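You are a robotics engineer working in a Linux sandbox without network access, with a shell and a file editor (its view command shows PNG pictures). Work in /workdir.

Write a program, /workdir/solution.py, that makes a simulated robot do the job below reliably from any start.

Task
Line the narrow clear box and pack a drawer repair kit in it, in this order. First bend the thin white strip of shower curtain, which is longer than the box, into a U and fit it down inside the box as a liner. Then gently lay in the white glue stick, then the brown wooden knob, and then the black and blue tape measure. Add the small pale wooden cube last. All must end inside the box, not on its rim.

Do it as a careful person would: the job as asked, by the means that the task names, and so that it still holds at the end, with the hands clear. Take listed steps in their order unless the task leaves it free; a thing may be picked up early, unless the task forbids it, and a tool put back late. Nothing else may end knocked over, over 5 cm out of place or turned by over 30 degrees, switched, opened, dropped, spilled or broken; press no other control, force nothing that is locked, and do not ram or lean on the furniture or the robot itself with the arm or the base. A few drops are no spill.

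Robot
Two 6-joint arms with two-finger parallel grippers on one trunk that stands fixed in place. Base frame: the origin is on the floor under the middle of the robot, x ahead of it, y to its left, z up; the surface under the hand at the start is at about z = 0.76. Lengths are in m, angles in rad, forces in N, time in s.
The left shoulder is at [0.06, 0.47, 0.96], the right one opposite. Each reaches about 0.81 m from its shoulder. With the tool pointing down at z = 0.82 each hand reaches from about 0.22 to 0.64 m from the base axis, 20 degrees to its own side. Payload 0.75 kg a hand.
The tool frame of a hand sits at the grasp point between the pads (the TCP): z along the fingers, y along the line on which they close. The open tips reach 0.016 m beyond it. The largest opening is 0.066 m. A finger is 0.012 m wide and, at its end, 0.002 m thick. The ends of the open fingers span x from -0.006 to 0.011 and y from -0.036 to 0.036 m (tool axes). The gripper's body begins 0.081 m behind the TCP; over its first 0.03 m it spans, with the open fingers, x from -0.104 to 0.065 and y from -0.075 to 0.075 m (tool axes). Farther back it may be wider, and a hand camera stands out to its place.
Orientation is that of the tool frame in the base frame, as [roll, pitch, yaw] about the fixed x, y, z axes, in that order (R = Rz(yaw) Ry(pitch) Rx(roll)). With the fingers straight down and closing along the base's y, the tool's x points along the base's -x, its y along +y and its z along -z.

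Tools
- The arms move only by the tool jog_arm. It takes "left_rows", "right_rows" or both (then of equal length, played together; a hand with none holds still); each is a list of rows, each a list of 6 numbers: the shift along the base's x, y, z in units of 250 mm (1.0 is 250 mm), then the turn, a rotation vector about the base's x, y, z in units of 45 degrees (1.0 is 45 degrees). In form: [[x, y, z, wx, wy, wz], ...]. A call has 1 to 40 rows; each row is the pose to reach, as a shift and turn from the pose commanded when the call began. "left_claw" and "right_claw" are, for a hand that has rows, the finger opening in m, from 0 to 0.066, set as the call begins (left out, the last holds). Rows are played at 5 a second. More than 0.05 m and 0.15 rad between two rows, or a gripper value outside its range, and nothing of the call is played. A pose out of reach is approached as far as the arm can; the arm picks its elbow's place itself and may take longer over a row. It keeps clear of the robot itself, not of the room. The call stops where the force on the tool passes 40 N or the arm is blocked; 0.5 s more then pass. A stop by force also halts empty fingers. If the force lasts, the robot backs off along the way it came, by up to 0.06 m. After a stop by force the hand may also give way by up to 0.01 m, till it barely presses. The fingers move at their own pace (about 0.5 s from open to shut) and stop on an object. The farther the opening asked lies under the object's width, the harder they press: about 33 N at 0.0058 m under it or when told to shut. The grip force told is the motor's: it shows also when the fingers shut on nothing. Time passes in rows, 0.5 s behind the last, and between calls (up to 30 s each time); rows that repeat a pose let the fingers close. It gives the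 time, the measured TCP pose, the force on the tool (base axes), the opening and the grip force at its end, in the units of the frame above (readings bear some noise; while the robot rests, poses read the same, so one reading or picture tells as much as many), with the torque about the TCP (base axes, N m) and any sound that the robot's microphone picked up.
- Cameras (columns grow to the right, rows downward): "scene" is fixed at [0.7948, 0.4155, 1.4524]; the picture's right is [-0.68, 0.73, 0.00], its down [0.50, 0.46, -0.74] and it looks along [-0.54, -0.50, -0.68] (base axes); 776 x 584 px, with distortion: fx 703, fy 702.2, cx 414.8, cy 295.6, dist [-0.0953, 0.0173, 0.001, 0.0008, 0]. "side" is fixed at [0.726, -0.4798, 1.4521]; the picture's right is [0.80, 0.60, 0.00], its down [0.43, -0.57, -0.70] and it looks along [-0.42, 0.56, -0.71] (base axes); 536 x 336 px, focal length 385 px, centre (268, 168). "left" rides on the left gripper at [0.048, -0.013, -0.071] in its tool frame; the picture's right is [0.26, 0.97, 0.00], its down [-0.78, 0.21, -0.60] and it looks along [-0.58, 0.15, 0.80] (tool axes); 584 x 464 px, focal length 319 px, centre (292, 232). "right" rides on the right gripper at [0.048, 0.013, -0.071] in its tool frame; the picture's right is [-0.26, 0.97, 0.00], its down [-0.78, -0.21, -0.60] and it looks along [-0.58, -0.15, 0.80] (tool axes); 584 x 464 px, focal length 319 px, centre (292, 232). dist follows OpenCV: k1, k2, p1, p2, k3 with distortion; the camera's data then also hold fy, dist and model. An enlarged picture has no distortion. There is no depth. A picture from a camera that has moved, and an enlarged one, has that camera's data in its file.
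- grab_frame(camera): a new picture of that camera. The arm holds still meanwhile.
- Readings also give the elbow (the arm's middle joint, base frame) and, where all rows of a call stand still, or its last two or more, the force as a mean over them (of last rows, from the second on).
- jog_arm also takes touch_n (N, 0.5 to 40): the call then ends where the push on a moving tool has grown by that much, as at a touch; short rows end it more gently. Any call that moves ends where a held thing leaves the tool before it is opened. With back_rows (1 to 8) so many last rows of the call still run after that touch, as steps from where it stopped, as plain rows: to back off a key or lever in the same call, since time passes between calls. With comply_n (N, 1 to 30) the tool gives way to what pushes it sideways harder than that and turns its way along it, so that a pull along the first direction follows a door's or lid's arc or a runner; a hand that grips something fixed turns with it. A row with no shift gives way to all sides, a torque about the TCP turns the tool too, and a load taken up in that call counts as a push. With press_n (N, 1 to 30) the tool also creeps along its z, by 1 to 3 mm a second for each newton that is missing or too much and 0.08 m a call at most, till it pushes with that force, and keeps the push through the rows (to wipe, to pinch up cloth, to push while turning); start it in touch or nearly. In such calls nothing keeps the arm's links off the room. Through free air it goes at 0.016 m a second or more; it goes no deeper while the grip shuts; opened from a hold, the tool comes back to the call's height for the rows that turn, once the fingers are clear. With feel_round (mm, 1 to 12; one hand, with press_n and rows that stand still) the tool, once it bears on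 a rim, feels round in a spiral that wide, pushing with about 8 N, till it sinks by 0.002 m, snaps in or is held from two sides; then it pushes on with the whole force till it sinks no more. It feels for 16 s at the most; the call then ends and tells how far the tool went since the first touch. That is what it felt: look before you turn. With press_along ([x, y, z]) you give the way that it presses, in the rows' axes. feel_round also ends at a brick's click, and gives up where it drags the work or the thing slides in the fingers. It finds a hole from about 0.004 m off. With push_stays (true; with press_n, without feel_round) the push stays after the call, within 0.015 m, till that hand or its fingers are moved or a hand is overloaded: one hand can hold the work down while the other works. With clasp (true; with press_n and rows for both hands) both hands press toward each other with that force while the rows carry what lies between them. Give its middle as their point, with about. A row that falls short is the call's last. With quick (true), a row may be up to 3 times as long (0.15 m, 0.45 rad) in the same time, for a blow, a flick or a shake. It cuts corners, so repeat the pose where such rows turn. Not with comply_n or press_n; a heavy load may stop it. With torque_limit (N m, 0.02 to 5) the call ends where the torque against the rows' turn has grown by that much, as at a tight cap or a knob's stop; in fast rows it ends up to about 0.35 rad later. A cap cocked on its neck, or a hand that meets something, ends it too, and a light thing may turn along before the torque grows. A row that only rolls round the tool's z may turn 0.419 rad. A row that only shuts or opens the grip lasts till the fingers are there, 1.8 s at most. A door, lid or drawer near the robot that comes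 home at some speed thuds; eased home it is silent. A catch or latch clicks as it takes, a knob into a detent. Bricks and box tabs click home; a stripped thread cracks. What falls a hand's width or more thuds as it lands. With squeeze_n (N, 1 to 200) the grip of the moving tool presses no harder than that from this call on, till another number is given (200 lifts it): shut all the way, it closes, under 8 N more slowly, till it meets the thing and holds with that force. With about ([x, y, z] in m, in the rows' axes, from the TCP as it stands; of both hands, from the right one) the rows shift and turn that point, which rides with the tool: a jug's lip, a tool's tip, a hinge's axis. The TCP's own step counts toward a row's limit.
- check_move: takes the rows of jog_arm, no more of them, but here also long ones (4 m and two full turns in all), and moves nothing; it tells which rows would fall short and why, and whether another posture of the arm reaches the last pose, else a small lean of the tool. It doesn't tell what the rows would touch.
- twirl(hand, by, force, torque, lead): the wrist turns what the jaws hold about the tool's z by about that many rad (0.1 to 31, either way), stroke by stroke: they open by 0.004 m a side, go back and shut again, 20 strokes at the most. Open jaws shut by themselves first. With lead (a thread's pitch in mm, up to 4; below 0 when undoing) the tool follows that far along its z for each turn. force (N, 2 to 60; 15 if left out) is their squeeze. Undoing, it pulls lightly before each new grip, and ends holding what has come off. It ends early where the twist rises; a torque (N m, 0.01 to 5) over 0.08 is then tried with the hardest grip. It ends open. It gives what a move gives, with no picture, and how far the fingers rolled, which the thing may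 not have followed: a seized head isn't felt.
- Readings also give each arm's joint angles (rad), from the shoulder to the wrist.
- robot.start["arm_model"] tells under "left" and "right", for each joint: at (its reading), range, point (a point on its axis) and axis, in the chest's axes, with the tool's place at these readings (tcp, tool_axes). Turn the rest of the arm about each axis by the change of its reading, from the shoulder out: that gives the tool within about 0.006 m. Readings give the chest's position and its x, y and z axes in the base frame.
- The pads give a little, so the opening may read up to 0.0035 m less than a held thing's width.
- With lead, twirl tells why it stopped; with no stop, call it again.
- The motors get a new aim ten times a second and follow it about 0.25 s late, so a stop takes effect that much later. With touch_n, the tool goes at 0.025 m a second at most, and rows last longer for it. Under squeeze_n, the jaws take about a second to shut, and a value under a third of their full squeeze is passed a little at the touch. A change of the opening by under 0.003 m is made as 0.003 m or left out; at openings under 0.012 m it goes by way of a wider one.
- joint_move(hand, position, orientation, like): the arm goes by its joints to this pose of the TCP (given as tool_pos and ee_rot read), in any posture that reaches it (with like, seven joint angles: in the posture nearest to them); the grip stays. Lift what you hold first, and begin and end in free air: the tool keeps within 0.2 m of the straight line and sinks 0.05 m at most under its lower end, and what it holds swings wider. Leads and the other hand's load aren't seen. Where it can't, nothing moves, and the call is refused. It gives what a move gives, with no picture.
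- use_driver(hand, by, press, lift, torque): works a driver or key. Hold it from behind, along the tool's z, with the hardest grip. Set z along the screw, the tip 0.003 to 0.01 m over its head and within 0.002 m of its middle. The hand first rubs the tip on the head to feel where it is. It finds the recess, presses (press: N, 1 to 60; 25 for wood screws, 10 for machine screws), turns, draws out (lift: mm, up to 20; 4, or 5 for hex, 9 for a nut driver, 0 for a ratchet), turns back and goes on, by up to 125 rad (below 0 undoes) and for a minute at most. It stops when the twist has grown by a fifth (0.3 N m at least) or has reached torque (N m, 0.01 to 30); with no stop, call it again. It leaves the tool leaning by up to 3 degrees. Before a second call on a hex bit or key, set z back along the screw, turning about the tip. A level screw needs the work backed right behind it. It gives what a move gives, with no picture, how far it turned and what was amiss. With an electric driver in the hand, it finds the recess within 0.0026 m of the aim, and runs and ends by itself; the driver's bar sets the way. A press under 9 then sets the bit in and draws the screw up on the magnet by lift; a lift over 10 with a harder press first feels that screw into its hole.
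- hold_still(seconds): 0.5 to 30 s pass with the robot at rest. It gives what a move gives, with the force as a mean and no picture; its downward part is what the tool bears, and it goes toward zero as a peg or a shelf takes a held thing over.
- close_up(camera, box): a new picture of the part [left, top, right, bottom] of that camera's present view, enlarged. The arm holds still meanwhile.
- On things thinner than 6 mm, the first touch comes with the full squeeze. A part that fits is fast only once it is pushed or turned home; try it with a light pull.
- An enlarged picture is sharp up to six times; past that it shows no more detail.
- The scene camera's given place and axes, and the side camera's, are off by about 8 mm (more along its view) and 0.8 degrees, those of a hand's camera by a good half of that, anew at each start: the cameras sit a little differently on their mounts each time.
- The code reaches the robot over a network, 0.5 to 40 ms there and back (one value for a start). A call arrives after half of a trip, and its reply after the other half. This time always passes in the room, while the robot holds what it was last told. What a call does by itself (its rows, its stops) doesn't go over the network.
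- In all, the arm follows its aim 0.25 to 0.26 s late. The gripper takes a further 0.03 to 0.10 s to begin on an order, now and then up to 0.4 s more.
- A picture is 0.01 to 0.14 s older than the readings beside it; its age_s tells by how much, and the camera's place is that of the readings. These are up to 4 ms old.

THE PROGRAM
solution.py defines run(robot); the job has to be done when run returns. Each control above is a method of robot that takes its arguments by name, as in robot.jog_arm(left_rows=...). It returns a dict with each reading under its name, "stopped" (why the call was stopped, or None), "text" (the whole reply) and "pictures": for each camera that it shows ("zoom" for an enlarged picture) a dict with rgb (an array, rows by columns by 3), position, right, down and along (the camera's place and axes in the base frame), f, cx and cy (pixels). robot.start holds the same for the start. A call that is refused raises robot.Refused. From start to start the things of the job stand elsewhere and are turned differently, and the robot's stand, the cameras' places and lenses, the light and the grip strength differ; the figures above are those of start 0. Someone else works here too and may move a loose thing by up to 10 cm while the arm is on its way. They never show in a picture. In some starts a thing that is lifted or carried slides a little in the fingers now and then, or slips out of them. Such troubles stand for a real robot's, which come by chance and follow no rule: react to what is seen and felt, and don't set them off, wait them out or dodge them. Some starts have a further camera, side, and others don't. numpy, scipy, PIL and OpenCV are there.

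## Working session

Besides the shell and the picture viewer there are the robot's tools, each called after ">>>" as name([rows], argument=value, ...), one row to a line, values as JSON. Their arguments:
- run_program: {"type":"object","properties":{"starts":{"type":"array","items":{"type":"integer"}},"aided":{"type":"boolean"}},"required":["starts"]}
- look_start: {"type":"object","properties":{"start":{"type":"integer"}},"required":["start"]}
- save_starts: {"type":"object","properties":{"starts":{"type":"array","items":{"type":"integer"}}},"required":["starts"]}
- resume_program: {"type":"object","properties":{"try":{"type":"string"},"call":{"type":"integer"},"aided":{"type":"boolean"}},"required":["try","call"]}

Start 0 reads:
time_s: 0.0
left_tool_pos: [0.3148, 0.1625, 1.0854]
left_ee_rot: [3.133, -0.007, 3.14]
left_contact_force: [0.1, 0.3, -0.4]
left_ft_torque: [-0.07, -0.03, -0.01]
left_finger_gap: 0.0661
left_gripper_force: 0.1
left_joint angles: [0.878, 0.15, 0.0, 1.295, 0.0, 1.709, 0.876]
left_elbow: [0.1259, 0.39, 1.248]
right_tool_pos: [0.3312, -0.1241, 1.0062]
right_ee_rot: [-3.133, -0.009, -3.14]
right_contact_force: [1.0, -0.4, 1.0]
right_ft_torque: [-0.04, -0.01, 0.0]
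right_finger_gap: 0.0661
right_gripper_force: 0.1
right_joint angles: [0.904, 0.291, 0.0, 1.361, 0.002, 1.503, 0.902]
right_elbow: [0.1481, -0.358, 1.23]
chest position: [0.0002, -0.0002, 0.96]
chest axes: [[1.0, 0.0, 0.0], [0.0, 1.0, 0.0], [0.0, 0.0, 1.0]]
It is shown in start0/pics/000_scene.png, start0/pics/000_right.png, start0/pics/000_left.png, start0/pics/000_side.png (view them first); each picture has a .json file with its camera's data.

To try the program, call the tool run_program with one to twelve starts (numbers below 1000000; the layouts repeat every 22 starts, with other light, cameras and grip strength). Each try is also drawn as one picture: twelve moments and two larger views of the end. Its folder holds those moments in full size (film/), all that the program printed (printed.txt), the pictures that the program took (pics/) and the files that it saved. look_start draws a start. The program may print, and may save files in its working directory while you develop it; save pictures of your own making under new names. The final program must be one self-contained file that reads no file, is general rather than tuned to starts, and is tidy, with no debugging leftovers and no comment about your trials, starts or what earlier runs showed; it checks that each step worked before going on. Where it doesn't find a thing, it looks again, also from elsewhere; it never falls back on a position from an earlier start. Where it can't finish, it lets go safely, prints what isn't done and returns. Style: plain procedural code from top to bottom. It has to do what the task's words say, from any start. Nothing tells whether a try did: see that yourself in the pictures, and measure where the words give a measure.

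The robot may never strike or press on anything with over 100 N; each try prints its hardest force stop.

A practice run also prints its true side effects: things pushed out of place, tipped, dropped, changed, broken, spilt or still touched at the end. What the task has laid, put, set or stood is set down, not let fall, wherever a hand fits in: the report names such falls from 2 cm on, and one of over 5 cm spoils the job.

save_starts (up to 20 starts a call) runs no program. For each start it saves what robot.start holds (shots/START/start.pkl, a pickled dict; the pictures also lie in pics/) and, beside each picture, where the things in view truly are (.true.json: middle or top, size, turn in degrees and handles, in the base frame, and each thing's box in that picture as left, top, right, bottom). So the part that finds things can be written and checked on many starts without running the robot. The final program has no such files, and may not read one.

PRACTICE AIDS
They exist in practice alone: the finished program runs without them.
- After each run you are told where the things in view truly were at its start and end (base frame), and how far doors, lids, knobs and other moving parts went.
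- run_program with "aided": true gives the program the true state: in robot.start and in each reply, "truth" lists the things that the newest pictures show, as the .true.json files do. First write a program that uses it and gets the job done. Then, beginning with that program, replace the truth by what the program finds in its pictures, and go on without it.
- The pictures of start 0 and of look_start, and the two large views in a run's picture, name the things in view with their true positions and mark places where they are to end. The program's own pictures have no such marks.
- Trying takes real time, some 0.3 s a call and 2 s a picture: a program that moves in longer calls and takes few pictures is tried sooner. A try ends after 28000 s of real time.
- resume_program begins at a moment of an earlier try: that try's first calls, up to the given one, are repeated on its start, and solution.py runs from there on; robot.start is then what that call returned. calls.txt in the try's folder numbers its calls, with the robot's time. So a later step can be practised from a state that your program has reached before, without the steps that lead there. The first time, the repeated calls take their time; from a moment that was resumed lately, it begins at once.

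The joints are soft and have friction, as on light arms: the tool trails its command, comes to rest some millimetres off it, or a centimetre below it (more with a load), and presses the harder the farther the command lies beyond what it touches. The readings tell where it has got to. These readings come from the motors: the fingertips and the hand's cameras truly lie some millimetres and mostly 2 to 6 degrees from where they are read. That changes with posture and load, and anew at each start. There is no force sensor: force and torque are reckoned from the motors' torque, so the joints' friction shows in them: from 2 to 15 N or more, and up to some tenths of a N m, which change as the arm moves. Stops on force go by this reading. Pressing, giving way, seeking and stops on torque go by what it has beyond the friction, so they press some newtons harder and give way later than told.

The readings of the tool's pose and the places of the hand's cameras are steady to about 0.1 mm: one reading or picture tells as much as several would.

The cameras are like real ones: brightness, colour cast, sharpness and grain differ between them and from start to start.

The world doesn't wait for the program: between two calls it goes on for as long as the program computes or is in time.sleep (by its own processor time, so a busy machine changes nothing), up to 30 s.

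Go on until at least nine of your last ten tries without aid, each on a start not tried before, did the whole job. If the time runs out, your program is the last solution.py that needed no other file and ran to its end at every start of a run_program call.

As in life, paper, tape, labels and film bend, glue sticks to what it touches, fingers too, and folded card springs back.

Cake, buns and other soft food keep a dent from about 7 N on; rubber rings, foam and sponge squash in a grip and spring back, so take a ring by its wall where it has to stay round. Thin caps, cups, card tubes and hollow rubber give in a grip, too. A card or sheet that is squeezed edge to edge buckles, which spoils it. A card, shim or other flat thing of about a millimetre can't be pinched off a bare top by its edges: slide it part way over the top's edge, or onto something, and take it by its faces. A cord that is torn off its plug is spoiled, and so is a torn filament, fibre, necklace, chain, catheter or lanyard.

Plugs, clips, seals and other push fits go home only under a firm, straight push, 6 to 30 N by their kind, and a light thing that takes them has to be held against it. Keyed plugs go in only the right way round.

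```bash
cd /workdir; ls -laR . | head -50; cat start0/pics/*.json; nproc; free -g; python3 -V; pip list 2>/dev/null | head -50
```

```text
.:
total 16
drwxr-xr-x  4 agent agent 4096 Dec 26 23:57 .
drwxr-xr-x 22 root  root  4096 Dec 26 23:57 ..
drwxr-xr-x  2 agent agent 4096 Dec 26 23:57 pics
drwxr-xr-x  3 agent agent 4096 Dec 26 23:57 start0

./pics:
total 8
drwxr-xr-x 2 agent agent 4096 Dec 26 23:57 .
drwxr-xr-x 4 agent agent 4096 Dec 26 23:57 ..

./start0:
total 12
drwxr-xr-x 3 agent agent 4096 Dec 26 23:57 .
drwxr-xr-x 4 agent agent 4096 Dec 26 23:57 ..
drwxr-xr-x 2 agent agent 4096 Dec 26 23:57 pics

./start0/pics:
total 1856
drwxr-xr-x 2 agent agent   4096 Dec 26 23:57 .
drwxr-xr-x 3 agent agent   4096 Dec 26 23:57 ..
-rw-r--r-- 1 agent agent    198 Jan  1  1970 000_left.json
-rw-r--r-- 1 agent agent 418633 Jan  1  1970 000_left.png
-rw-r--r-- 1 agent agent    201 Jan  1  1970 000_right.json
-rw-r--r-- 1 agent agent 404525 Jan  1  1970 000_right.png
-rw-r--r-- 1 agent agent    275 Jan  1  1970 000_scene.json
-rw-r--r-- 1 agent agent 743395 Jan  1  1970 000_scene.png
-rw-r--r-- 1 agent agent    197 Jan  1  1970 000_side.json
-rw-r--r-- 1 agent agent 300462 Jan  1  1970 000_side.png
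{"position": [0.2677, 0.1487, 1.1564], "right": [-0.2551, 0.9668, 0.0096], "down": [0.7796, 0.1998, 0.5936], "along": [0.5719, 0.1589, -0.8047], "f": 319.2, "cx": 292.0, "cy": 232.0, "age_s": 0.028}{"position": [0.2831, -0.1099, 1.0767], "right": [0.2537, 0.9673, -0.0107], "down": [0.7807, -0.1982, 0.5927], "along": [0.5711, -0.1587, -0.8053], "f": 319.2, "cx": 292.0, "cy": 232.0, "age_s": 0.047}{"position": [0.7948, 0.4155, 1.4524], "right": [-0.6795, 0.7337, 0.0], "down": [0.4962, 0.4596, -0.7366], "along": [-0.5404, -0.5005, -0.6764], "f": 703.0, "cx": 414.8, "cy": 295.6, "fy": 702.2, "dist": [-0.0953, 0.0173, 0.001, 0.0008, 0], "model": "radial", "age_s": 0.083}{"position": [0.726, -0.4798, 1.4521], "right": [0.7982, 0.6024, 0.0], "down": [0.4286, -0.5679, -0.7027], "along": [-0.4234, 0.5609, -0.7115], "f": 384.7, "cx": 268.0, "cy": 168.0, "age_s": 0.059}2
               total        used        free      shared  buff/cache   available
Mem:               3           0           3           0           0           3
Swap:              0           0           0
Python 3.13.15
```

View /workdir/start0/pics/000_scene.png

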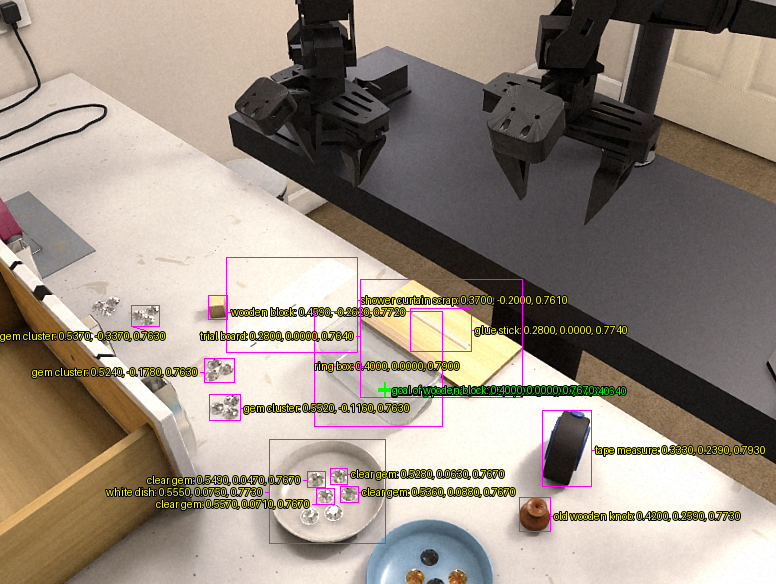

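View /workdir/start0/pics/000_right.png

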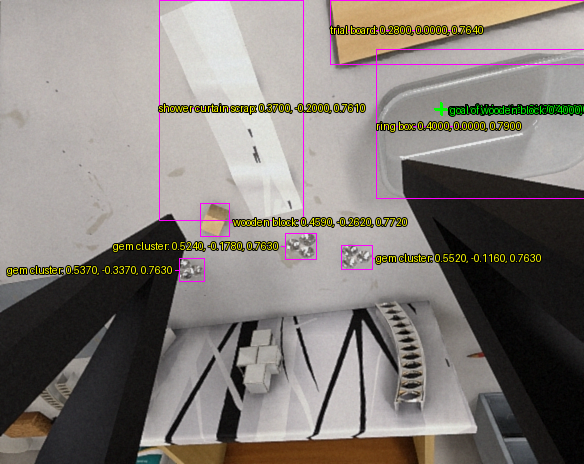

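View /workdir/start0/pics/000_left.png

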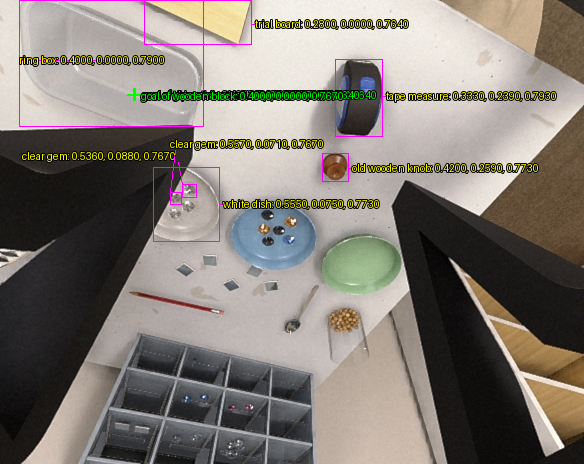

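View /workdir/start0/pics/000_side.png

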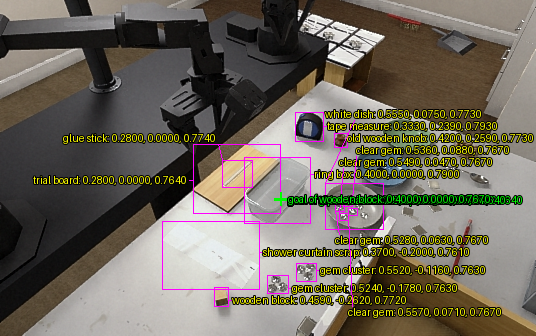

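>>> save_starts(starts=[0,1,2,3,4,5,6,7,8,9,10,11,12,13,14,15,16,17,18,19])

```text
shots/0: start.pkl, pics/000_scene.true.json, pics/000_right.true.json, pics/000_left.true.json, pics/000_side.true.json
shots/1: start.pkl, pics/000_scene.true.json, pics/000_right.true.json, pics/000_left.true.json, pics/000_side.true.json
shots/2: start.pkl, pics/000_scene.true.json, pics/000_right.true.json, pics/000_left.true.json, pics/000_side.true.json
shots/3: start.pkl, pics/000_scene.true.json, pics/000_right.true.json, pics/000_left.true.json, pics/000_side.true.json
shots/4: start.pkl, pics/000_scene.true.json, pics/000_right.true.json, pics/000_left.true.json, pics/000_side.true.json
shots/5: start.pkl, pics/000_scene.true.json, pics/000_right.true.json, pics/000_left.true.json, pics/000_side.true.json
shots/6: start.pkl, pics/000_scene.true.json, pics/000_right.true.json, pics/000_left.true.json, pics/000_side.true.json
shots/7: start.pkl, pics/000_scene.true.json, pics/000_right.true.json, pics/000_left.true.json, pics/000_side.true.json
shots/8: start.pkl, pics/000_scene.true.json, pics/000_right.true.json, pics/000_left.true.json, pics/000_side.true.json
shots/9: start.pkl, pics/000_scene.true.json, pics/000_right.true.json, pics/000_left.true.json, pics/000_side.true.json
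shots/10: start.pkl, pics/000_scene.true.json, pics/000_right.true.json, pics/000_left.true.json, pics/000_side.true.json
shots/11: start.pkl, pics/000_scene.true.json, pics/000_right.true.json, pics/000_left.true.json, pics/000_side.true.json
shots/12: start.pkl, pics/000_scene.true.json, pics/000_right.true.json, pics/000_left.true.json, pics/000_side.true.json
shots/13: start.pkl, pics/000_scene.true.json, pics/000_right.true.json, pics/000_left.true.json, pics/000_side.true.json
shots/14: start.pkl, pics/000_scene.true.json, pics/000_right.true.json, pics/000_left.true.json, pics/000_side.true.json
shots/15: start.pkl, pics/000_scene.true.json, pics/000_right.true.json, pics/000_left.true.json, pics/000_side.true.json
shots/16: start.pkl, pics/000_scene.true.json, pics/000_right.true.json, pics/000_left.true.json, pics/000_side.true.json
shots/17: start.pkl, pics/000_scene.true.json, pics/000_right.true.json, pics/000_left.true.json, pics/000_side.true.json
shots/18: start.pkl, pics/000_scene.true.json, pics/000_right.true.json, pics/000_left.true.json, pics/000_side.true.json
shots/19: start.pkl, pics/000_scene.true.json, pics/000_right.true.json, pics/000_left.true.json, pics/000_side.true.json
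```

>>> save_starts(starts=[20,21,22,23,24,25,26,27,28,29,30,31,32,33,34,35,36,37,38,39])

```text
shots/20: start.pkl, pics/000_scene.true.json, pics/000_right.true.json, pics/000_left.true.json, pics/000_side.true.json
shots/21: start.pkl, pics/000_scene.true.json, pics/000_right.true.json, pics/000_left.true.json, pics/000_side.true.json
shots/22: start.pkl, pics/000_scene.true.json, pics/000_right.true.json, pics/000_left.true.json, pics/000_side.true.json
shots/23: start.pkl, pics/000_scene.true.json, pics/000_right.true.json, pics/000_left.true.json, pics/000_side.true.json
shots/24: start.pkl, pics/000_scene.true.json, pics/000_right.true.json, pics/000_left.true.json, pics/000_side.true.json
shots/25: start.pkl, pics/000_scene.true.json, pics/000_right.true.json, pics/000_left.true.json, pics/000_side.true.json
shots/26: start.pkl, pics/000_scene.true.json, pics/000_right.true.json, pics/000_left.true.json, pics/000_side.true.json
shots/27: start.pkl, pics/000_scene.true.json, pics/000_right.true.json, pics/000_left.true.json, pics/000_side.true.json
shots/28: start.pkl, pics/000_scene.true.json, pics/000_right.true.json, pics/000_left.true.json, pics/000_side.true.json
shots/29: start.pkl, pics/000_scene.true.json, pics/000_right.true.json, pics/000_left.true.json, pics/000_side.true.json
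shots/30: start.pkl, pics/000_scene.true.json, pics/000_right.true.json, pics/000_left.true.json, pics/000_side.true.json
shots/31: start.pkl, pics/000_scene.true.json, pics/000_right.true.json, pics/000_left.true.json, pics/000_side.true.json
shots/32: start.pkl, pics/000_scene.true.json, pics/000_right.true.json, pics/000_left.true.json, pics/000_side.true.json
shots/33: start.pkl, pics/000_scene.true.json, pics/000_right.true.json, pics/000_left.true.json, pics/000_side.true.json
shots/34: start.pkl, pics/000_scene.true.json, pics/000_right.true.json, pics/000_left.true.json, pics/000_side.true.json
shots/35: start.pkl, pics/000_scene.true.json, pics/000_right.true.json, pics/000_left.true.json, pics/000_side.true.json
shots/36: start.pkl, pics/000_scene.true.json, pics/000_right.true.json, pics/000_left.true.json, pics/000_side.true.json
shots/37: start.pkl, pics/000_scene.true.json, pics/000_right.true.json, pics/000_left.true.json, pics/000_side.true.json
shots/38: start.pkl, pics/000_scene.true.json, pics/000_right.true.json, pics/000_left.true.json, pics/000_side.true.json
shots/39: start.pkl, pics/000_scene.true.json, pics/000_right.true.json, pics/000_left.true.json, pics/000_side.true.json
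```

```bash
cd /workdir; mkdir -p dev; cat > dev/lay.py <<'E'
import json,pickle,glob,sys
import numpy as np
for s in range(40):
    try: st=pickle.load(open(f'shots/{s}/start.pkl','rb'))
    except: continue
    T={}
    for f in glob.glob(f'shots/{s}/pics/*.true.json'):
        for t in json.load(open(f))['things']:
            if 'centre' in t: T[t['name']]=t
    o=f'{s:2d} '
    for n in ['ring box','shower curtain scrap','glue stick','old wooden knob','tape measure','wooden block','trial board']:
        t=T.get(n)
        if t is None: o+=n+' NONE | ';continue
        if 'corners' in t:
            c=np.array(t['own_corners']); d=c[2]-c[1]; y=np.degrees(np.arctan2(d[1],d[0]))
        else: y=t['yaw']
        o+=f"{n.split()[-1][:4]} {t['centre'][0]:.3f},{t['centre'][1]:.3f},{t['centre'][2]:.3f} {y:4.0f}|"
    print(o, list(st['pictures']) if 'side' not in st['pictures'] else '')
    if s<22: print('      ',[T[n].get('size') for n in ['ring box','glue stick','old wooden knob','tape measure','wooden block','trial board'] if n in T], st['left_tool_pos'],st['right_tool_pos'],st['chest position'])
E
python3 dev/lay.py
```

```text
 0 box 0.400,0.000,0.790  -90|scra 0.370,-0.200,0.761    4|stic 0.280,0.000,0.774    0|knob 0.420,0.259,0.773  -31|meas 0.333,0.239,0.793 -162|bloc 0.459,-0.262,0.772  -40|boar 0.280,0.000,0.764  -90| 
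       [[0.162, 0.09, 0.061], [0.011, 0.011, 0.1], [0.034, 0.034, 0.027], [0.072, 0.032, 0.067], [0.022, 0.022, 0.024], [0.2, 0.11, 0.009]] [0.3148, 0.1625, 1.0854] [0.3312, -0.1241, 1.0062] [0.0002, -0.0002, 0.96]
 1 box 0.400,0.000,0.790  -90|scra 0.370,-0.200,0.761    4|stic 0.280,0.000,0.774    0|knob 0.280,0.208,0.773   29|meas 0.420,0.253,0.793  -13|bloc 0.287,-0.392,0.772  116|boar 0.280,0.000,0.764  -90| 
       [[0.162, 0.09, 0.061], [0.011, 0.011, 0.1], [0.034, 0.034, 0.027], [0.072, 0.032, 0.067], [0.022, 0.022, 0.024], [0.2, 0.11, 0.009]] [0.2765, 0.0886, 1.0796] [0.2757, -0.0896, 1.0839] [0.0, -0.0002, 0.9599]
 2 box 0.407,0.002,0.790  -97|scra 0.370,-0.200,0.761    4|stic 0.280,0.000,0.774    0|knob 0.307,0.180,0.773  177|meas 0.407,0.311,0.793   20|bloc 0.342,-0.266,0.772  161|boar 0.280,0.000,0.764  -90| 
       [[0.162, 0.09, 0.061], [0.011, 0.011, 0.1], [0.034, 0.034, 0.027], [0.072, 0.032, 0.067], [0.022, 0.022, 0.024], [0.2, 0.11, 0.009]] [0.3352, 0.1129, 1.0313] [0.3283, -0.1322, 1.0059] [0.0, -0.0, 0.9601]
 3 box 0.404,0.019,0.790   97|scra 0.370,-0.200,0.761    4|stic 0.280,0.000,0.774    0|knob 0.393,0.160,0.773  146|meas 0.322,0.232,0.793 -104|bloc 0.235,-0.369,0.772  129|boar 0.280,0.000,0.764  -90| 
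       [[0.162, 0.09, 0.061], [0.011, 0.011, 0.1], [0.034, 0.034, 0.027], [0.072, 0.032, 0.067], [0.022, 0.022, 0.024], [0.2, 0.11, 0.009]] [0.261, 0.1268, 1.0901] [0.3769, -0.1813, 1.0063] [0.0001, -0.0001, 0.9599]
 4 box 0.450,-0.050,0.790  -90|scra 0.420,-0.250,0.761    4|stic 0.330,-0.050,0.774    0|knob 0.356,0.239,0.773  145|meas 0.447,0.085,0.793   90|bloc 0.446,-0.483,0.772  -96|boar 0.330,-0.050,0.764  -90| 
       [[0.162, 0.09, 0.061], [0.011, 0.011, 0.1], [0.034, 0.034, 0.027], [0.072, 0.032, 0.067], [0.022, 0.022, 0.024], [0.2, 0.11, 0.009]] [0.275, 0.094, 1.0651] [0.3869, -0.2429, 1.007] [0.0002, -0.0, 0.96]
 5 box 0.412,-0.018,0.790   98|scra 0.370,-0.200,0.761    4|stic 0.280,0.000,0.774    0|knob 0.256,0.269,0.773   -5|meas 0.416,0.145,0.793  153|bloc 0.296,-0.331,0.772  -88|boar 0.280,0.000,0.764  -90| 
       [[0.162, 0.09, 0.061], [0.011, 0.011, 0.1], [0.034, 0.034, 0.027], [0.072, 0.032, 0.067], [0.022, 0.022, 0.024], [0.2, 0.11, 0.009]] [0.323, 0.1461, 1.0563] [0.3094, -0.1722, 1.1022] [-0.0, -0.0, 0.9601]
 6 box 0.400,0.000,0.790  -90|scra 0.370,-0.200,0.761    4|stic 0.280,0.000,0.774    0|knob 0.268,0.176,0.773 -113|meas 0.416,0.237,0.793   65|bloc 0.339,-0.269,0.772  163|boar 0.280,0.000,0.764  -90| 
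       [[0.162, 0.09, 0.061], [0.011, 0.011, 0.1], [0.034, 0.034, 0.027], [0.072, 0.032, 0.067], [0.022, 0.022, 0.024], [0.2, 0.11, 0.009]] [0.3243, 0.1431, 1.0064] [0.3326, -0.1218, 1.0478] [0.0001, 0.0001, 0.96]
 7 box 0.400,0.000,0.790  -90|scra 0.370,-0.200,0.761    4|stic 0.280,0.000,0.774    0|knob 0.365,0.235,0.773   61|meas 0.361,0.147,0.793 -176|bloc 0.380,-0.338,0.772  -83|boar 0.280,0.000,0.764  -90| 
       [[0.162, 0.09, 0.061], [0.011, 0.011, 0.1], [0.034, 0.034, 0.027], [0.072, 0.032, 0.067], [0.022, 0.022, 0.024], [0.2, 0.11, 0.009]] [0.2689, 0.1091, 1.0756] [0.3338, -0.1184, 1.0063] [-0.0001, 0.0, 0.9599]
 8 box 0.408,-0.045,0.790  100|scra 0.370,-0.200,0.761    4|stic 0.280,0.000,0.774    0|knob 0.315,0.176,0.773   58|meas 0.443,0.179,0.793  -78|bloc 0.354,-0.292,0.772   98|boar 0.280,0.000,0.764  -90| 
       [[0.162, 0.09, 0.061], [0.011, 0.011, 0.1], [0.034, 0.034, 0.027], [0.072, 0.032, 0.067], [0.022, 0.022, 0.024], [0.2, 0.11, 0.009]] [0.3398, 0.1, 1.0059] [0.3168, -0.1581, 1.0999] [-0.0001, 0.0001, 0.96]
 9 box 0.400,0.050,0.790  -90|scra 0.370,-0.150,0.761    4|stic 0.280,0.050,0.774    0|knob 0.278,0.330,0.773   89|meas 0.444,0.320,0.793    0|bloc 0.255,-0.248,0.772  109|boar 0.280,0.050,0.764  -90| 
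       [[0.162, 0.09, 0.061], [0.011, 0.011, 0.1], [0.034, 0.034, 0.027], [0.072, 0.032, 0.067], [0.022, 0.022, 0.024], [0.2, 0.11, 0.009]] [0.3556, 0.22, 1.0692] [0.3397, -0.0985, 1.0064] [0.0, 0.0001, 0.96]
10 box 0.415,-0.020,0.790  -76|scra 0.370,-0.200,0.761    4|stic 0.280,0.000,0.774    0|knob 0.333,0.202,0.773 -175|meas 0.332,0.273,0.793   48|bloc 0.274,-0.264,0.772  139|boar 0.280,0.000,0.764  -90| 
       [[0.162, 0.09, 0.061], [0.011, 0.011, 0.1], [0.034, 0.034, 0.027], [0.072, 0.032, 0.067], [0.022, 0.022, 0.024], [0.2, 0.11, 0.009]] [0.3774, 0.1803, 1.0065] [0.3281, -0.1323, 1.0068] [-0.0003, 0.0001, 0.9597]
11 box 0.416,0.009,0.790  -92|scra 0.370,-0.200,0.761    4|stic 0.280,0.000,0.774    0|knob 0.302,0.233,0.773 -107|meas 0.434,0.258,0.793  138|bloc 0.299,-0.357,0.772  -76|boar 0.280,0.000,0.764  -90| 
       [[0.162, 0.09, 0.061], [0.011, 0.011, 0.1], [0.034, 0.034, 0.027], [0.072, 0.032, 0.067], [0.022, 0.022, 0.024], [0.2, 0.11, 0.009]] [0.3241, 0.1432, 1.0073] [0.3347, -0.1157, 1.0061] [-0.0001, 0.0001, 0.96]
12 box 0.463,0.020,0.790  100|scra 0.420,-0.150,0.761    4|stic 0.330,0.050,0.774    0|knob 0.331,0.224,0.773  -45|meas 0.412,0.243,0.793   69|bloc 0.450,-0.229,0.772   47|boar 0.330,0.050,0.764  -90| 
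       [[0.162, 0.09, 0.061], [0.011, 0.011, 0.1], [0.034, 0.034, 0.027], [0.072, 0.032, 0.067], [0.022, 0.022, 0.024], [0.2, 0.11, 0.009]] [0.3062, 0.1785, 1.0971] [0.3206, -0.1496, 1.055] [0.0001, 0.0, 0.9601]
13 box 0.400,0.000,0.790  -90|scra 0.370,-0.200,0.761    4|stic 0.280,0.000,0.774    0|knob 0.367,0.214,0.773   37|meas 0.384,0.288,0.793  168|bloc 0.454,-0.413,0.772  -78|boar 0.280,0.000,0.764  -90| 
       [[0.162, 0.09, 0.061], [0.011, 0.011, 0.1], [0.034, 0.034, 0.027], [0.072, 0.032, 0.067], [0.022, 0.022, 0.024], [0.2, 0.11, 0.009]] [0.2607, 0.1278, 1.0867] [0.3275, -0.134, 1.0068] [0.0002, -0.0001, 0.9599]
14 box 0.414,0.043,0.790  -78|scra 0.370,-0.150,0.761    4|stic 0.280,0.050,0.774    0|knob 0.367,0.250,0.773   97|meas 0.360,0.330,0.793  142|bloc 0.392,-0.390,0.772  124|boar 0.280,0.050,0.764  -90| 
       [[0.162, 0.09, 0.061], [0.011, 0.011, 0.1], [0.034, 0.034, 0.027], [0.072, 0.032, 0.067], [0.022, 0.022, 0.024], [0.2, 0.11, 0.009]] [0.2948, 0.197, 1.1189] [0.3385, -0.1046, 1.0428] [-0.0001, -0.0001, 0.9601]
15 box 0.424,-0.034,0.790  -97|scra 0.370,-0.200,0.761    4|stic 0.280,0.000,0.774    0|knob 0.285,0.213,0.773  -43|meas 0.445,0.315,0.793  -54|bloc 0.314,-0.359,0.772   77|boar 0.280,0.000,0.764  -90| 
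       [[0.162, 0.09, 0.061], [0.011, 0.011, 0.1], [0.034, 0.034, 0.027], [0.072, 0.032, 0.067], [0.022, 0.022, 0.024], [0.2, 0.11, 0.009]] [0.325, 0.1399, 1.0066] [0.3784, -0.1761, 1.0064] [-0.0, -0.0, 0.9599]
16 box 0.464,0.084,0.790   84|scra 0.420,-0.150,0.761    4|stic 0.330,0.050,0.774    0|knob 0.356,0.228,0.773  144|meas 0.467,0.341,0.793  160|bloc 0.325,-0.266,0.772   86|boar 0.330,0.050,0.764  -90| 
       [[0.162, 0.09, 0.061], [0.011, 0.011, 0.1], [0.034, 0.034, 0.027], [0.072, 0.032, 0.067], [0.022, 0.022, 0.024], [0.2, 0.11, 0.009]] [0.3015, 0.1866, 1.1037] [0.3361, -0.1118, 1.0062] [-0.0002, -0.0001, 0.9599]
17 box 0.400,0.000,0.790  -90|scra 0.370,-0.200,0.761    4|stic 0.280,0.000,0.774    0|knob 0.421,0.265,0.773  -40|meas 0.395,0.163,0.793    1|bloc 0.285,-0.270,0.772  115|boar 0.280,0.000,0.764  -90| 
       [[0.162, 0.09, 0.061], [0.011, 0.011, 0.1], [0.034, 0.034, 0.027], [0.072, 0.032, 0.067], [0.022, 0.022, 0.024], [0.2, 0.11, 0.009]] [0.3354, 0.1125, 1.0067] [0.2618, -0.1235, 1.0877] [0.0001, -0.0001, 0.9599]
18 box 0.403,0.059,0.790  -87|scra 0.370,-0.150,0.761    4|stic 0.280,0.050,0.774    0|knob 0.274,0.209,0.773  106|meas 0.395,0.269,0.793   14|bloc 0.383,-0.279,0.772 -165|boar 0.280,0.050,0.764  -90| 
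       [[0.162, 0.09, 0.061], [0.011, 0.011, 0.1], [0.034, 0.034, 0.027], [0.072, 0.032, 0.067], [0.022, 0.022, 0.024], [0.2, 0.11, 0.009]] [0.334, 0.2525, 1.1026] [0.3323, -0.1219, 1.0067] [0.0001, -0.0002, 0.9601]
19 box 0.400,0.000,0.790  -90|scra 0.370,-0.200,0.761    4|stic 0.280,0.000,0.774    0|knob 0.277,0.273,0.773 -178|meas 0.390,0.215,0.793  145|bloc 0.305,-0.344,0.772  -66|boar 0.280,0.000,0.764  -90| 
       [[0.162, 0.09, 0.061], [0.011, 0.011, 0.1], [0.034, 0.034, 0.027], [0.072, 0.032, 0.067], [0.022, 0.022, 0.024], [0.2, 0.11, 0.009]] [0.2686, 0.1102, 1.066] [0.3114, -0.1691, 1.1054] [-0.0002, -0.0001, 0.96]
20 box 0.450,0.050,0.790  -90|scra 0.420,-0.150,0.761    4|stic 0.330,0.050,0.774    0|knob 0.487,0.220,0.773   54|meas 0.430,0.337,0.793  -75|bloc 0.352,-0.364,0.772 -122|boar 0.330,0.050,0.764  -90| 
       [[0.162, 0.09, 0.061], [0.011, 0.011, 0.1], [0.034, 0.034, 0.027], [0.072, 0.032, 0.067], [0.022, 0.022, 0.024], [0.2, 0.11, 0.009]] [0.3785, 0.2459, 1.0459] [0.3453, -0.0765, 1.0386] [0.0001, -0.0001, 0.9601]
21 box 0.424,-0.019,0.790   97|scra 0.370,-0.200,0.761    4|stic 0.280,0.000,0.774    0|knob 0.459,0.112,0.773 -105|meas 0.445,0.201,0.793  -79|bloc 0.444,-0.358,0.772  120|boar 0.280,0.000,0.764  -90| 
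       [[0.162, 0.09, 0.061], [0.011, 0.011, 0.1], [0.034, 0.034, 0.027], [0.072, 0.032, 0.067], [0.022, 0.022, 0.024], [0.2, 0.11, 0.009]] [0.3371, 0.1092, 1.027] [0.3201, -0.1517, 1.0661] [-0.0, 0.0001, 0.96]
22 box 0.400,0.000,0.790  -90|scra 0.370,-0.200,0.761    4|stic 0.280,0.000,0.774    0|knob 0.420,0.259,0.773  -31|meas 0.333,0.239,0.793 -162|bloc 0.459,-0.262,0.772  -40|boar 0.280,0.000,0.764  -90| 
23 box 0.400,0.000,0.790  -90|scra 0.370,-0.200,0.761    4|stic 0.280,0.000,0.774    0|knob 0.280,0.208,0.773   29|meas 0.420,0.253,0.793  -13|bloc 0.287,-0.392,0.772  116|boar 0.280,0.000,0.764  -90| 
24 box 0.407,0.002,0.790  -97|scra 0.370,-0.200,0.761    4|stic 0.280,0.000,0.774    0|knob 0.307,0.180,0.773  177|meas 0.407,0.311,0.793   20|bloc 0.342,-0.266,0.772  161|boar 0.280,0.000,0.764  -90| 
25 box 0.404,0.019,0.790   97|scra 0.370,-0.200,0.761    4|stic 0.280,0.000,0.774    0|knob 0.393,0.160,0.773  146|meas 0.322,0.232,0.793 -104|bloc 0.235,-0.369,0.772  129|boar 0.280,0.000,0.764  -90| 
26 box 0.450,-0.050,0.790  -90|scra 0.420,-0.250,0.761    4|stic 0.330,-0.050,0.774    0|knob 0.356,0.239,0.773  145|meas 0.447,0.085,0.793   90|bloc 0.446,-0.483,0.772  -96|boar 0.330,-0.050,0.764  -90| 
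27 box 0.412,-0.018,0.790   98|scra 0.370,-0.200,0.761    4|stic 0.280,0.000,0.774    0|knob 0.256,0.269,0.773   -5|meas 0.416,0.145,0.793  153|bloc 0.296,-0.331,0.772  -88|boar 0.280,0.000,0.764  -90| 
28 box 0.400,0.000,0.790  -90|scra 0.370,-0.200,0.761    4|stic 0.280,0.000,0.774    0|knob 0.268,0.176,0.773 -113|meas 0.416,0.237,0.793   65|bloc 0.339,-0.269,0.772  163|boar 0.280,0.000,0.764  -90| 
29 box 0.400,0.000,0.790  -90|scra 0.370,-0.200,0.761    4|stic 0.280,0.000,0.774    0|knob 0.365,0.235,0.773   61|meas 0.361,0.147,0.793 -176|bloc 0.380,-0.338,0.772  -83|boar 0.280,0.000,0.764  -90| 
30 box 0.408,-0.045,0.790  100|scra 0.370,-0.200,0.761    4|stic 0.280,0.000,0.774    0|knob 0.315,0.176,0.773   58|meas 0.443,0.179,0.793  -78|bloc 0.354,-0.292,0.772   98|boar 0.280,0.000,0.764  -90| 
31 box 0.400,0.050,0.790  -90|scra 0.370,-0.150,0.761    4|stic 0.280,0.050,0.774    0|knob 0.278,0.330,0.773   89|meas 0.444,0.320,0.793    0|bloc 0.255,-0.248,0.772  109|boar 0.280,0.050,0.764  -90| 
32 box 0.415,-0.020,0.790  -76|scra 0.370,-0.200,0.761    4|stic 0.280,0.000,0.774    0|knob 0.333,0.202,0.773 -175|meas 0.332,0.273,0.793   48|bloc 0.274,-0.264,0.772  139|boar 0.280,0.000,0.764  -90| 
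33 box 0.416,0.009,0.790  -92|scra 0.370,-0.200,0.761    4|stic 0.280,0.000,0.774    0|knob 0.302,0.233,0.773 -107|meas 0.434,0.258,0.793  138|bloc 0.299,-0.357,0.772  -76|boar 0.280,0.000,0.764  -90| 
34 box 0.463,0.020,0.790  100|scra 0.420,-0.150,0.761    4|stic 0.330,0.050,0.774    0|knob 0.331,0.224,0.773  -45|meas 0.412,0.243,0.793   69|bloc 0.450,-0.229,0.772   47|boar 0.330,0.050,0.764  -90| 
35 box 0.400,0.000,0.790  -90|scra 0.370,-0.200,0.761    4|stic 0.280,0.000,0.774    0|knob 0.367,0.214,0.773   37|meas 0.384,0.288,0.793  168|bloc 0.454,-0.413,0.772  -78|boar 0.280,0.000,0.764  -90| 
36 box 0.414,0.043,0.790  -78|scra 0.370,-0.150,0.761    4|stic 0.280,0.050,0.774    0|knob 0.367,0.250,0.773   97|meas 0.360,0.330,0.793  142|bloc 0.392,-0.390,0.772  124|boar 0.280,0.050,0.764  -90| 
37 box 0.424,-0.034,0.790  -97|scra 0.370,-0.200,0.761    4|stic 0.280,0.000,0.774    0|knob 0.285,0.213,0.773  -43|meas 0.445,0.315,0.793  -54|bloc 0.314,-0.359,0.772   77|boar 0.280,0.000,0.764  -90| 
38 box 0.464,0.084,0.790   83|scra 0.420,-0.150,0.761    4|stic 0.330,0.050,0.774    0|knob 0.356,0.228,0.773  144|meas 0.467,0.341,0.793  160|bloc 0.325,-0.266,0.772   86|boar 0.330,0.050,0.764  -90| 
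39 box 0.400,0.000,0.790  -90|scra 0.370,-0.200,0.761    4|stic 0.280,0.000,0.774    0|knob 0.421,0.265,0.773  -40|meas 0.395,0.163,0.793    1|bloc 0.285,-0.270,0.772  115|boar 0.280,0.000,0.764  -90| 
```

```bash
cd /workdir; cat > dev/mont.py <<'E'
import sys,cv2,numpy as np
def mont(files,out,cols,w=None,crop=None,labels=True):
    ims=[]
    for f in files:
        im=cv2.imread(f) if isinstance(f,str) else f
        if crop: im=im[crop[1]:crop[3],crop[0]:crop[2]]
        if w: im=cv2.resize(im,(w,int(im.shape[0]*w/im.shape[1])),interpolation=cv2.INTER_AREA if w<im.shape[1] else cv2.INTER_CUBIC)
        im=im.copy()
        if labels and isinstance(f,str): cv2.putText(im,f[-32:],(3,12),0,0.4,(0,0,255),1)
        ims.append(im)
    H=max(i.shape[0] for i in ims);W=max(i.shape[1] for i in ims)
    R=(len(ims)+cols-1)//cols
    o=np.zeros((R*H,cols*W,3),np.uint8)
    for k,i in enumerate(ims): o[k//cols*H:k//cols*H+i.shape[0],k%cols*W:k%cols*W+i.shape[1]]=i
    cv2.imwrite(out,o)
if __name__=='__main__':
    mont(sys.argv[4:],sys.argv[1],int(sys.argv[2]),int(sys.argv[3]) or None)
E
python3 dev/mont.py /tmp/m.png 4 500 $(for i in 1 2 3 4 5 6 7 8 9 10 11 12; do echo shots/$i/pics/000_scene.png; done); python3 dev/mont.py /tmp/m2.png 4 500 $(for i in 13 14 15 16 17 18 19 20 21 22 23 24; do echo shots/$i/pics/000_scene.png; done); for i in $(seq 0 39); do cat shots/$i/pics/000_scene.json | cut -c1-200; echo; done | head -24
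```

```text
{"position": [0.7948, 0.4155, 1.4524], "right": [-0.6795, 0.7337, 0.0], "down": [0.4962, 0.4596, -0.7366], "along": [-0.5404, -0.5005, -0.6764], "f": 703.0, "cx": 414.8, "cy": 295.6, "fy": 702.2, "dis

{"position": [0.8723, -0.0898, 1.5496], "right": [0.0657, 0.9978, 0.0], "down": [0.7188, -0.0474, -0.6936], "along": [-0.6921, 0.0456, -0.7203], "f": 760.3, "cx": 414.8, "cy": 295.6, "fy": 759.4, "dis

{"position": [0.8692, 0.4906, 1.8439], "right": [-0.6444, 0.7647, 0.0], "down": [0.613, 0.5165, -0.5979], "along": [-0.4572, -0.3853, -0.8015], "f": 760.3, "cx": 414.8, "cy": 295.6, "fy": 759.4, "dist

{"position": [0.7332, 0.5188, 1.3422], "right": [-0.7497, 0.6618, 0.0], "down": [0.3612, 0.4092, -0.8379], "along": [-0.5545, -0.6282, -0.5458], "f": 760.3, "cx": 414.8, "cy": 295.6, "fy": 759.4, "dis

{"position": [0.8562, -0.0591, 1.6605], "right": [-0.1286, 0.9917, 0.0], "down": [0.8026, 0.1041, -0.5874], "along": [-0.5825, -0.0755, -0.8093], "f": 760.0, "cx": 414.8, "cy": 295.6, "fy": 759.2, "di

{"position": [-0.0293, 0.3912, 1.552], "right": [-0.7638, -0.6455, 0.0], "down": [-0.5134, 0.6075, -0.6061], "along": [0.3912, -0.4629, -0.7954], "f": 664.6, "cx": 414.8, "cy": 295.6, "fy": 663.8, "di

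{"position": [0.6531, 0.5137, 1.4069], "right": [-0.8225, 0.5687, 0.0], "down": [0.3783, 0.5471, -0.7467], "along": [-0.4246, -0.6142, -0.6652], "f": 717.3, "cx": 414.8, "cy": 295.6, "fy": 716.5, "dis

{"position": [0.7323, -0.3095, 1.5761], "right": [0.5318, 0.8469, 0.0], "down": [0.6808, -0.4275, -0.5948], "along": [-0.5037, 0.3163, -0.8039], "f": 700.9, "cx": 414.8, "cy": 295.6, "fy": 700.1, "dis

{"position": [0.7801, -0.0431, 1.5514], "right": [0.0229, 0.9997, 0.0], "down": [0.7832, -0.0179, -0.6215], "along": [-0.6213, 0.0142, -0.7834], "f": 760.3, "cx": 414.8, "cy": 295.6, "fy": 759.4, "dis

{"position": [0.8753, 0.1305, 1.5162], "right": [-0.1199, 0.9928, 0.0], "down": [0.7093, 0.0856, -0.6997], "along": [-0.6947, -0.0839, -0.7144], "f": 760.3, "cx": 414.8, "cy": 295.6, "fy": 759.4, "dis

{"position": [0.8837, -0.1941, 1.4585], "right": [0.3102, 0.9507, 0.0], "down": [0.6337, -0.2067, -0.7455], "along": [-0.7087, 0.2312, -0.6666], "f": 760.3, "cx": 414.8, "cy": 295.6, "fy": 759.4, "dis

{"position": [0.9036, -0.2451, 1.483], "right": [0.3301, 0.9439, 0.0], "down": [0.6168, -0.2157, -0.757], "along": [-0.7146, 0.2499, -0.6534], "f": 760.3, "cx": 414.8, "cy": 295.6, "fy": 759.4, "dist"
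```

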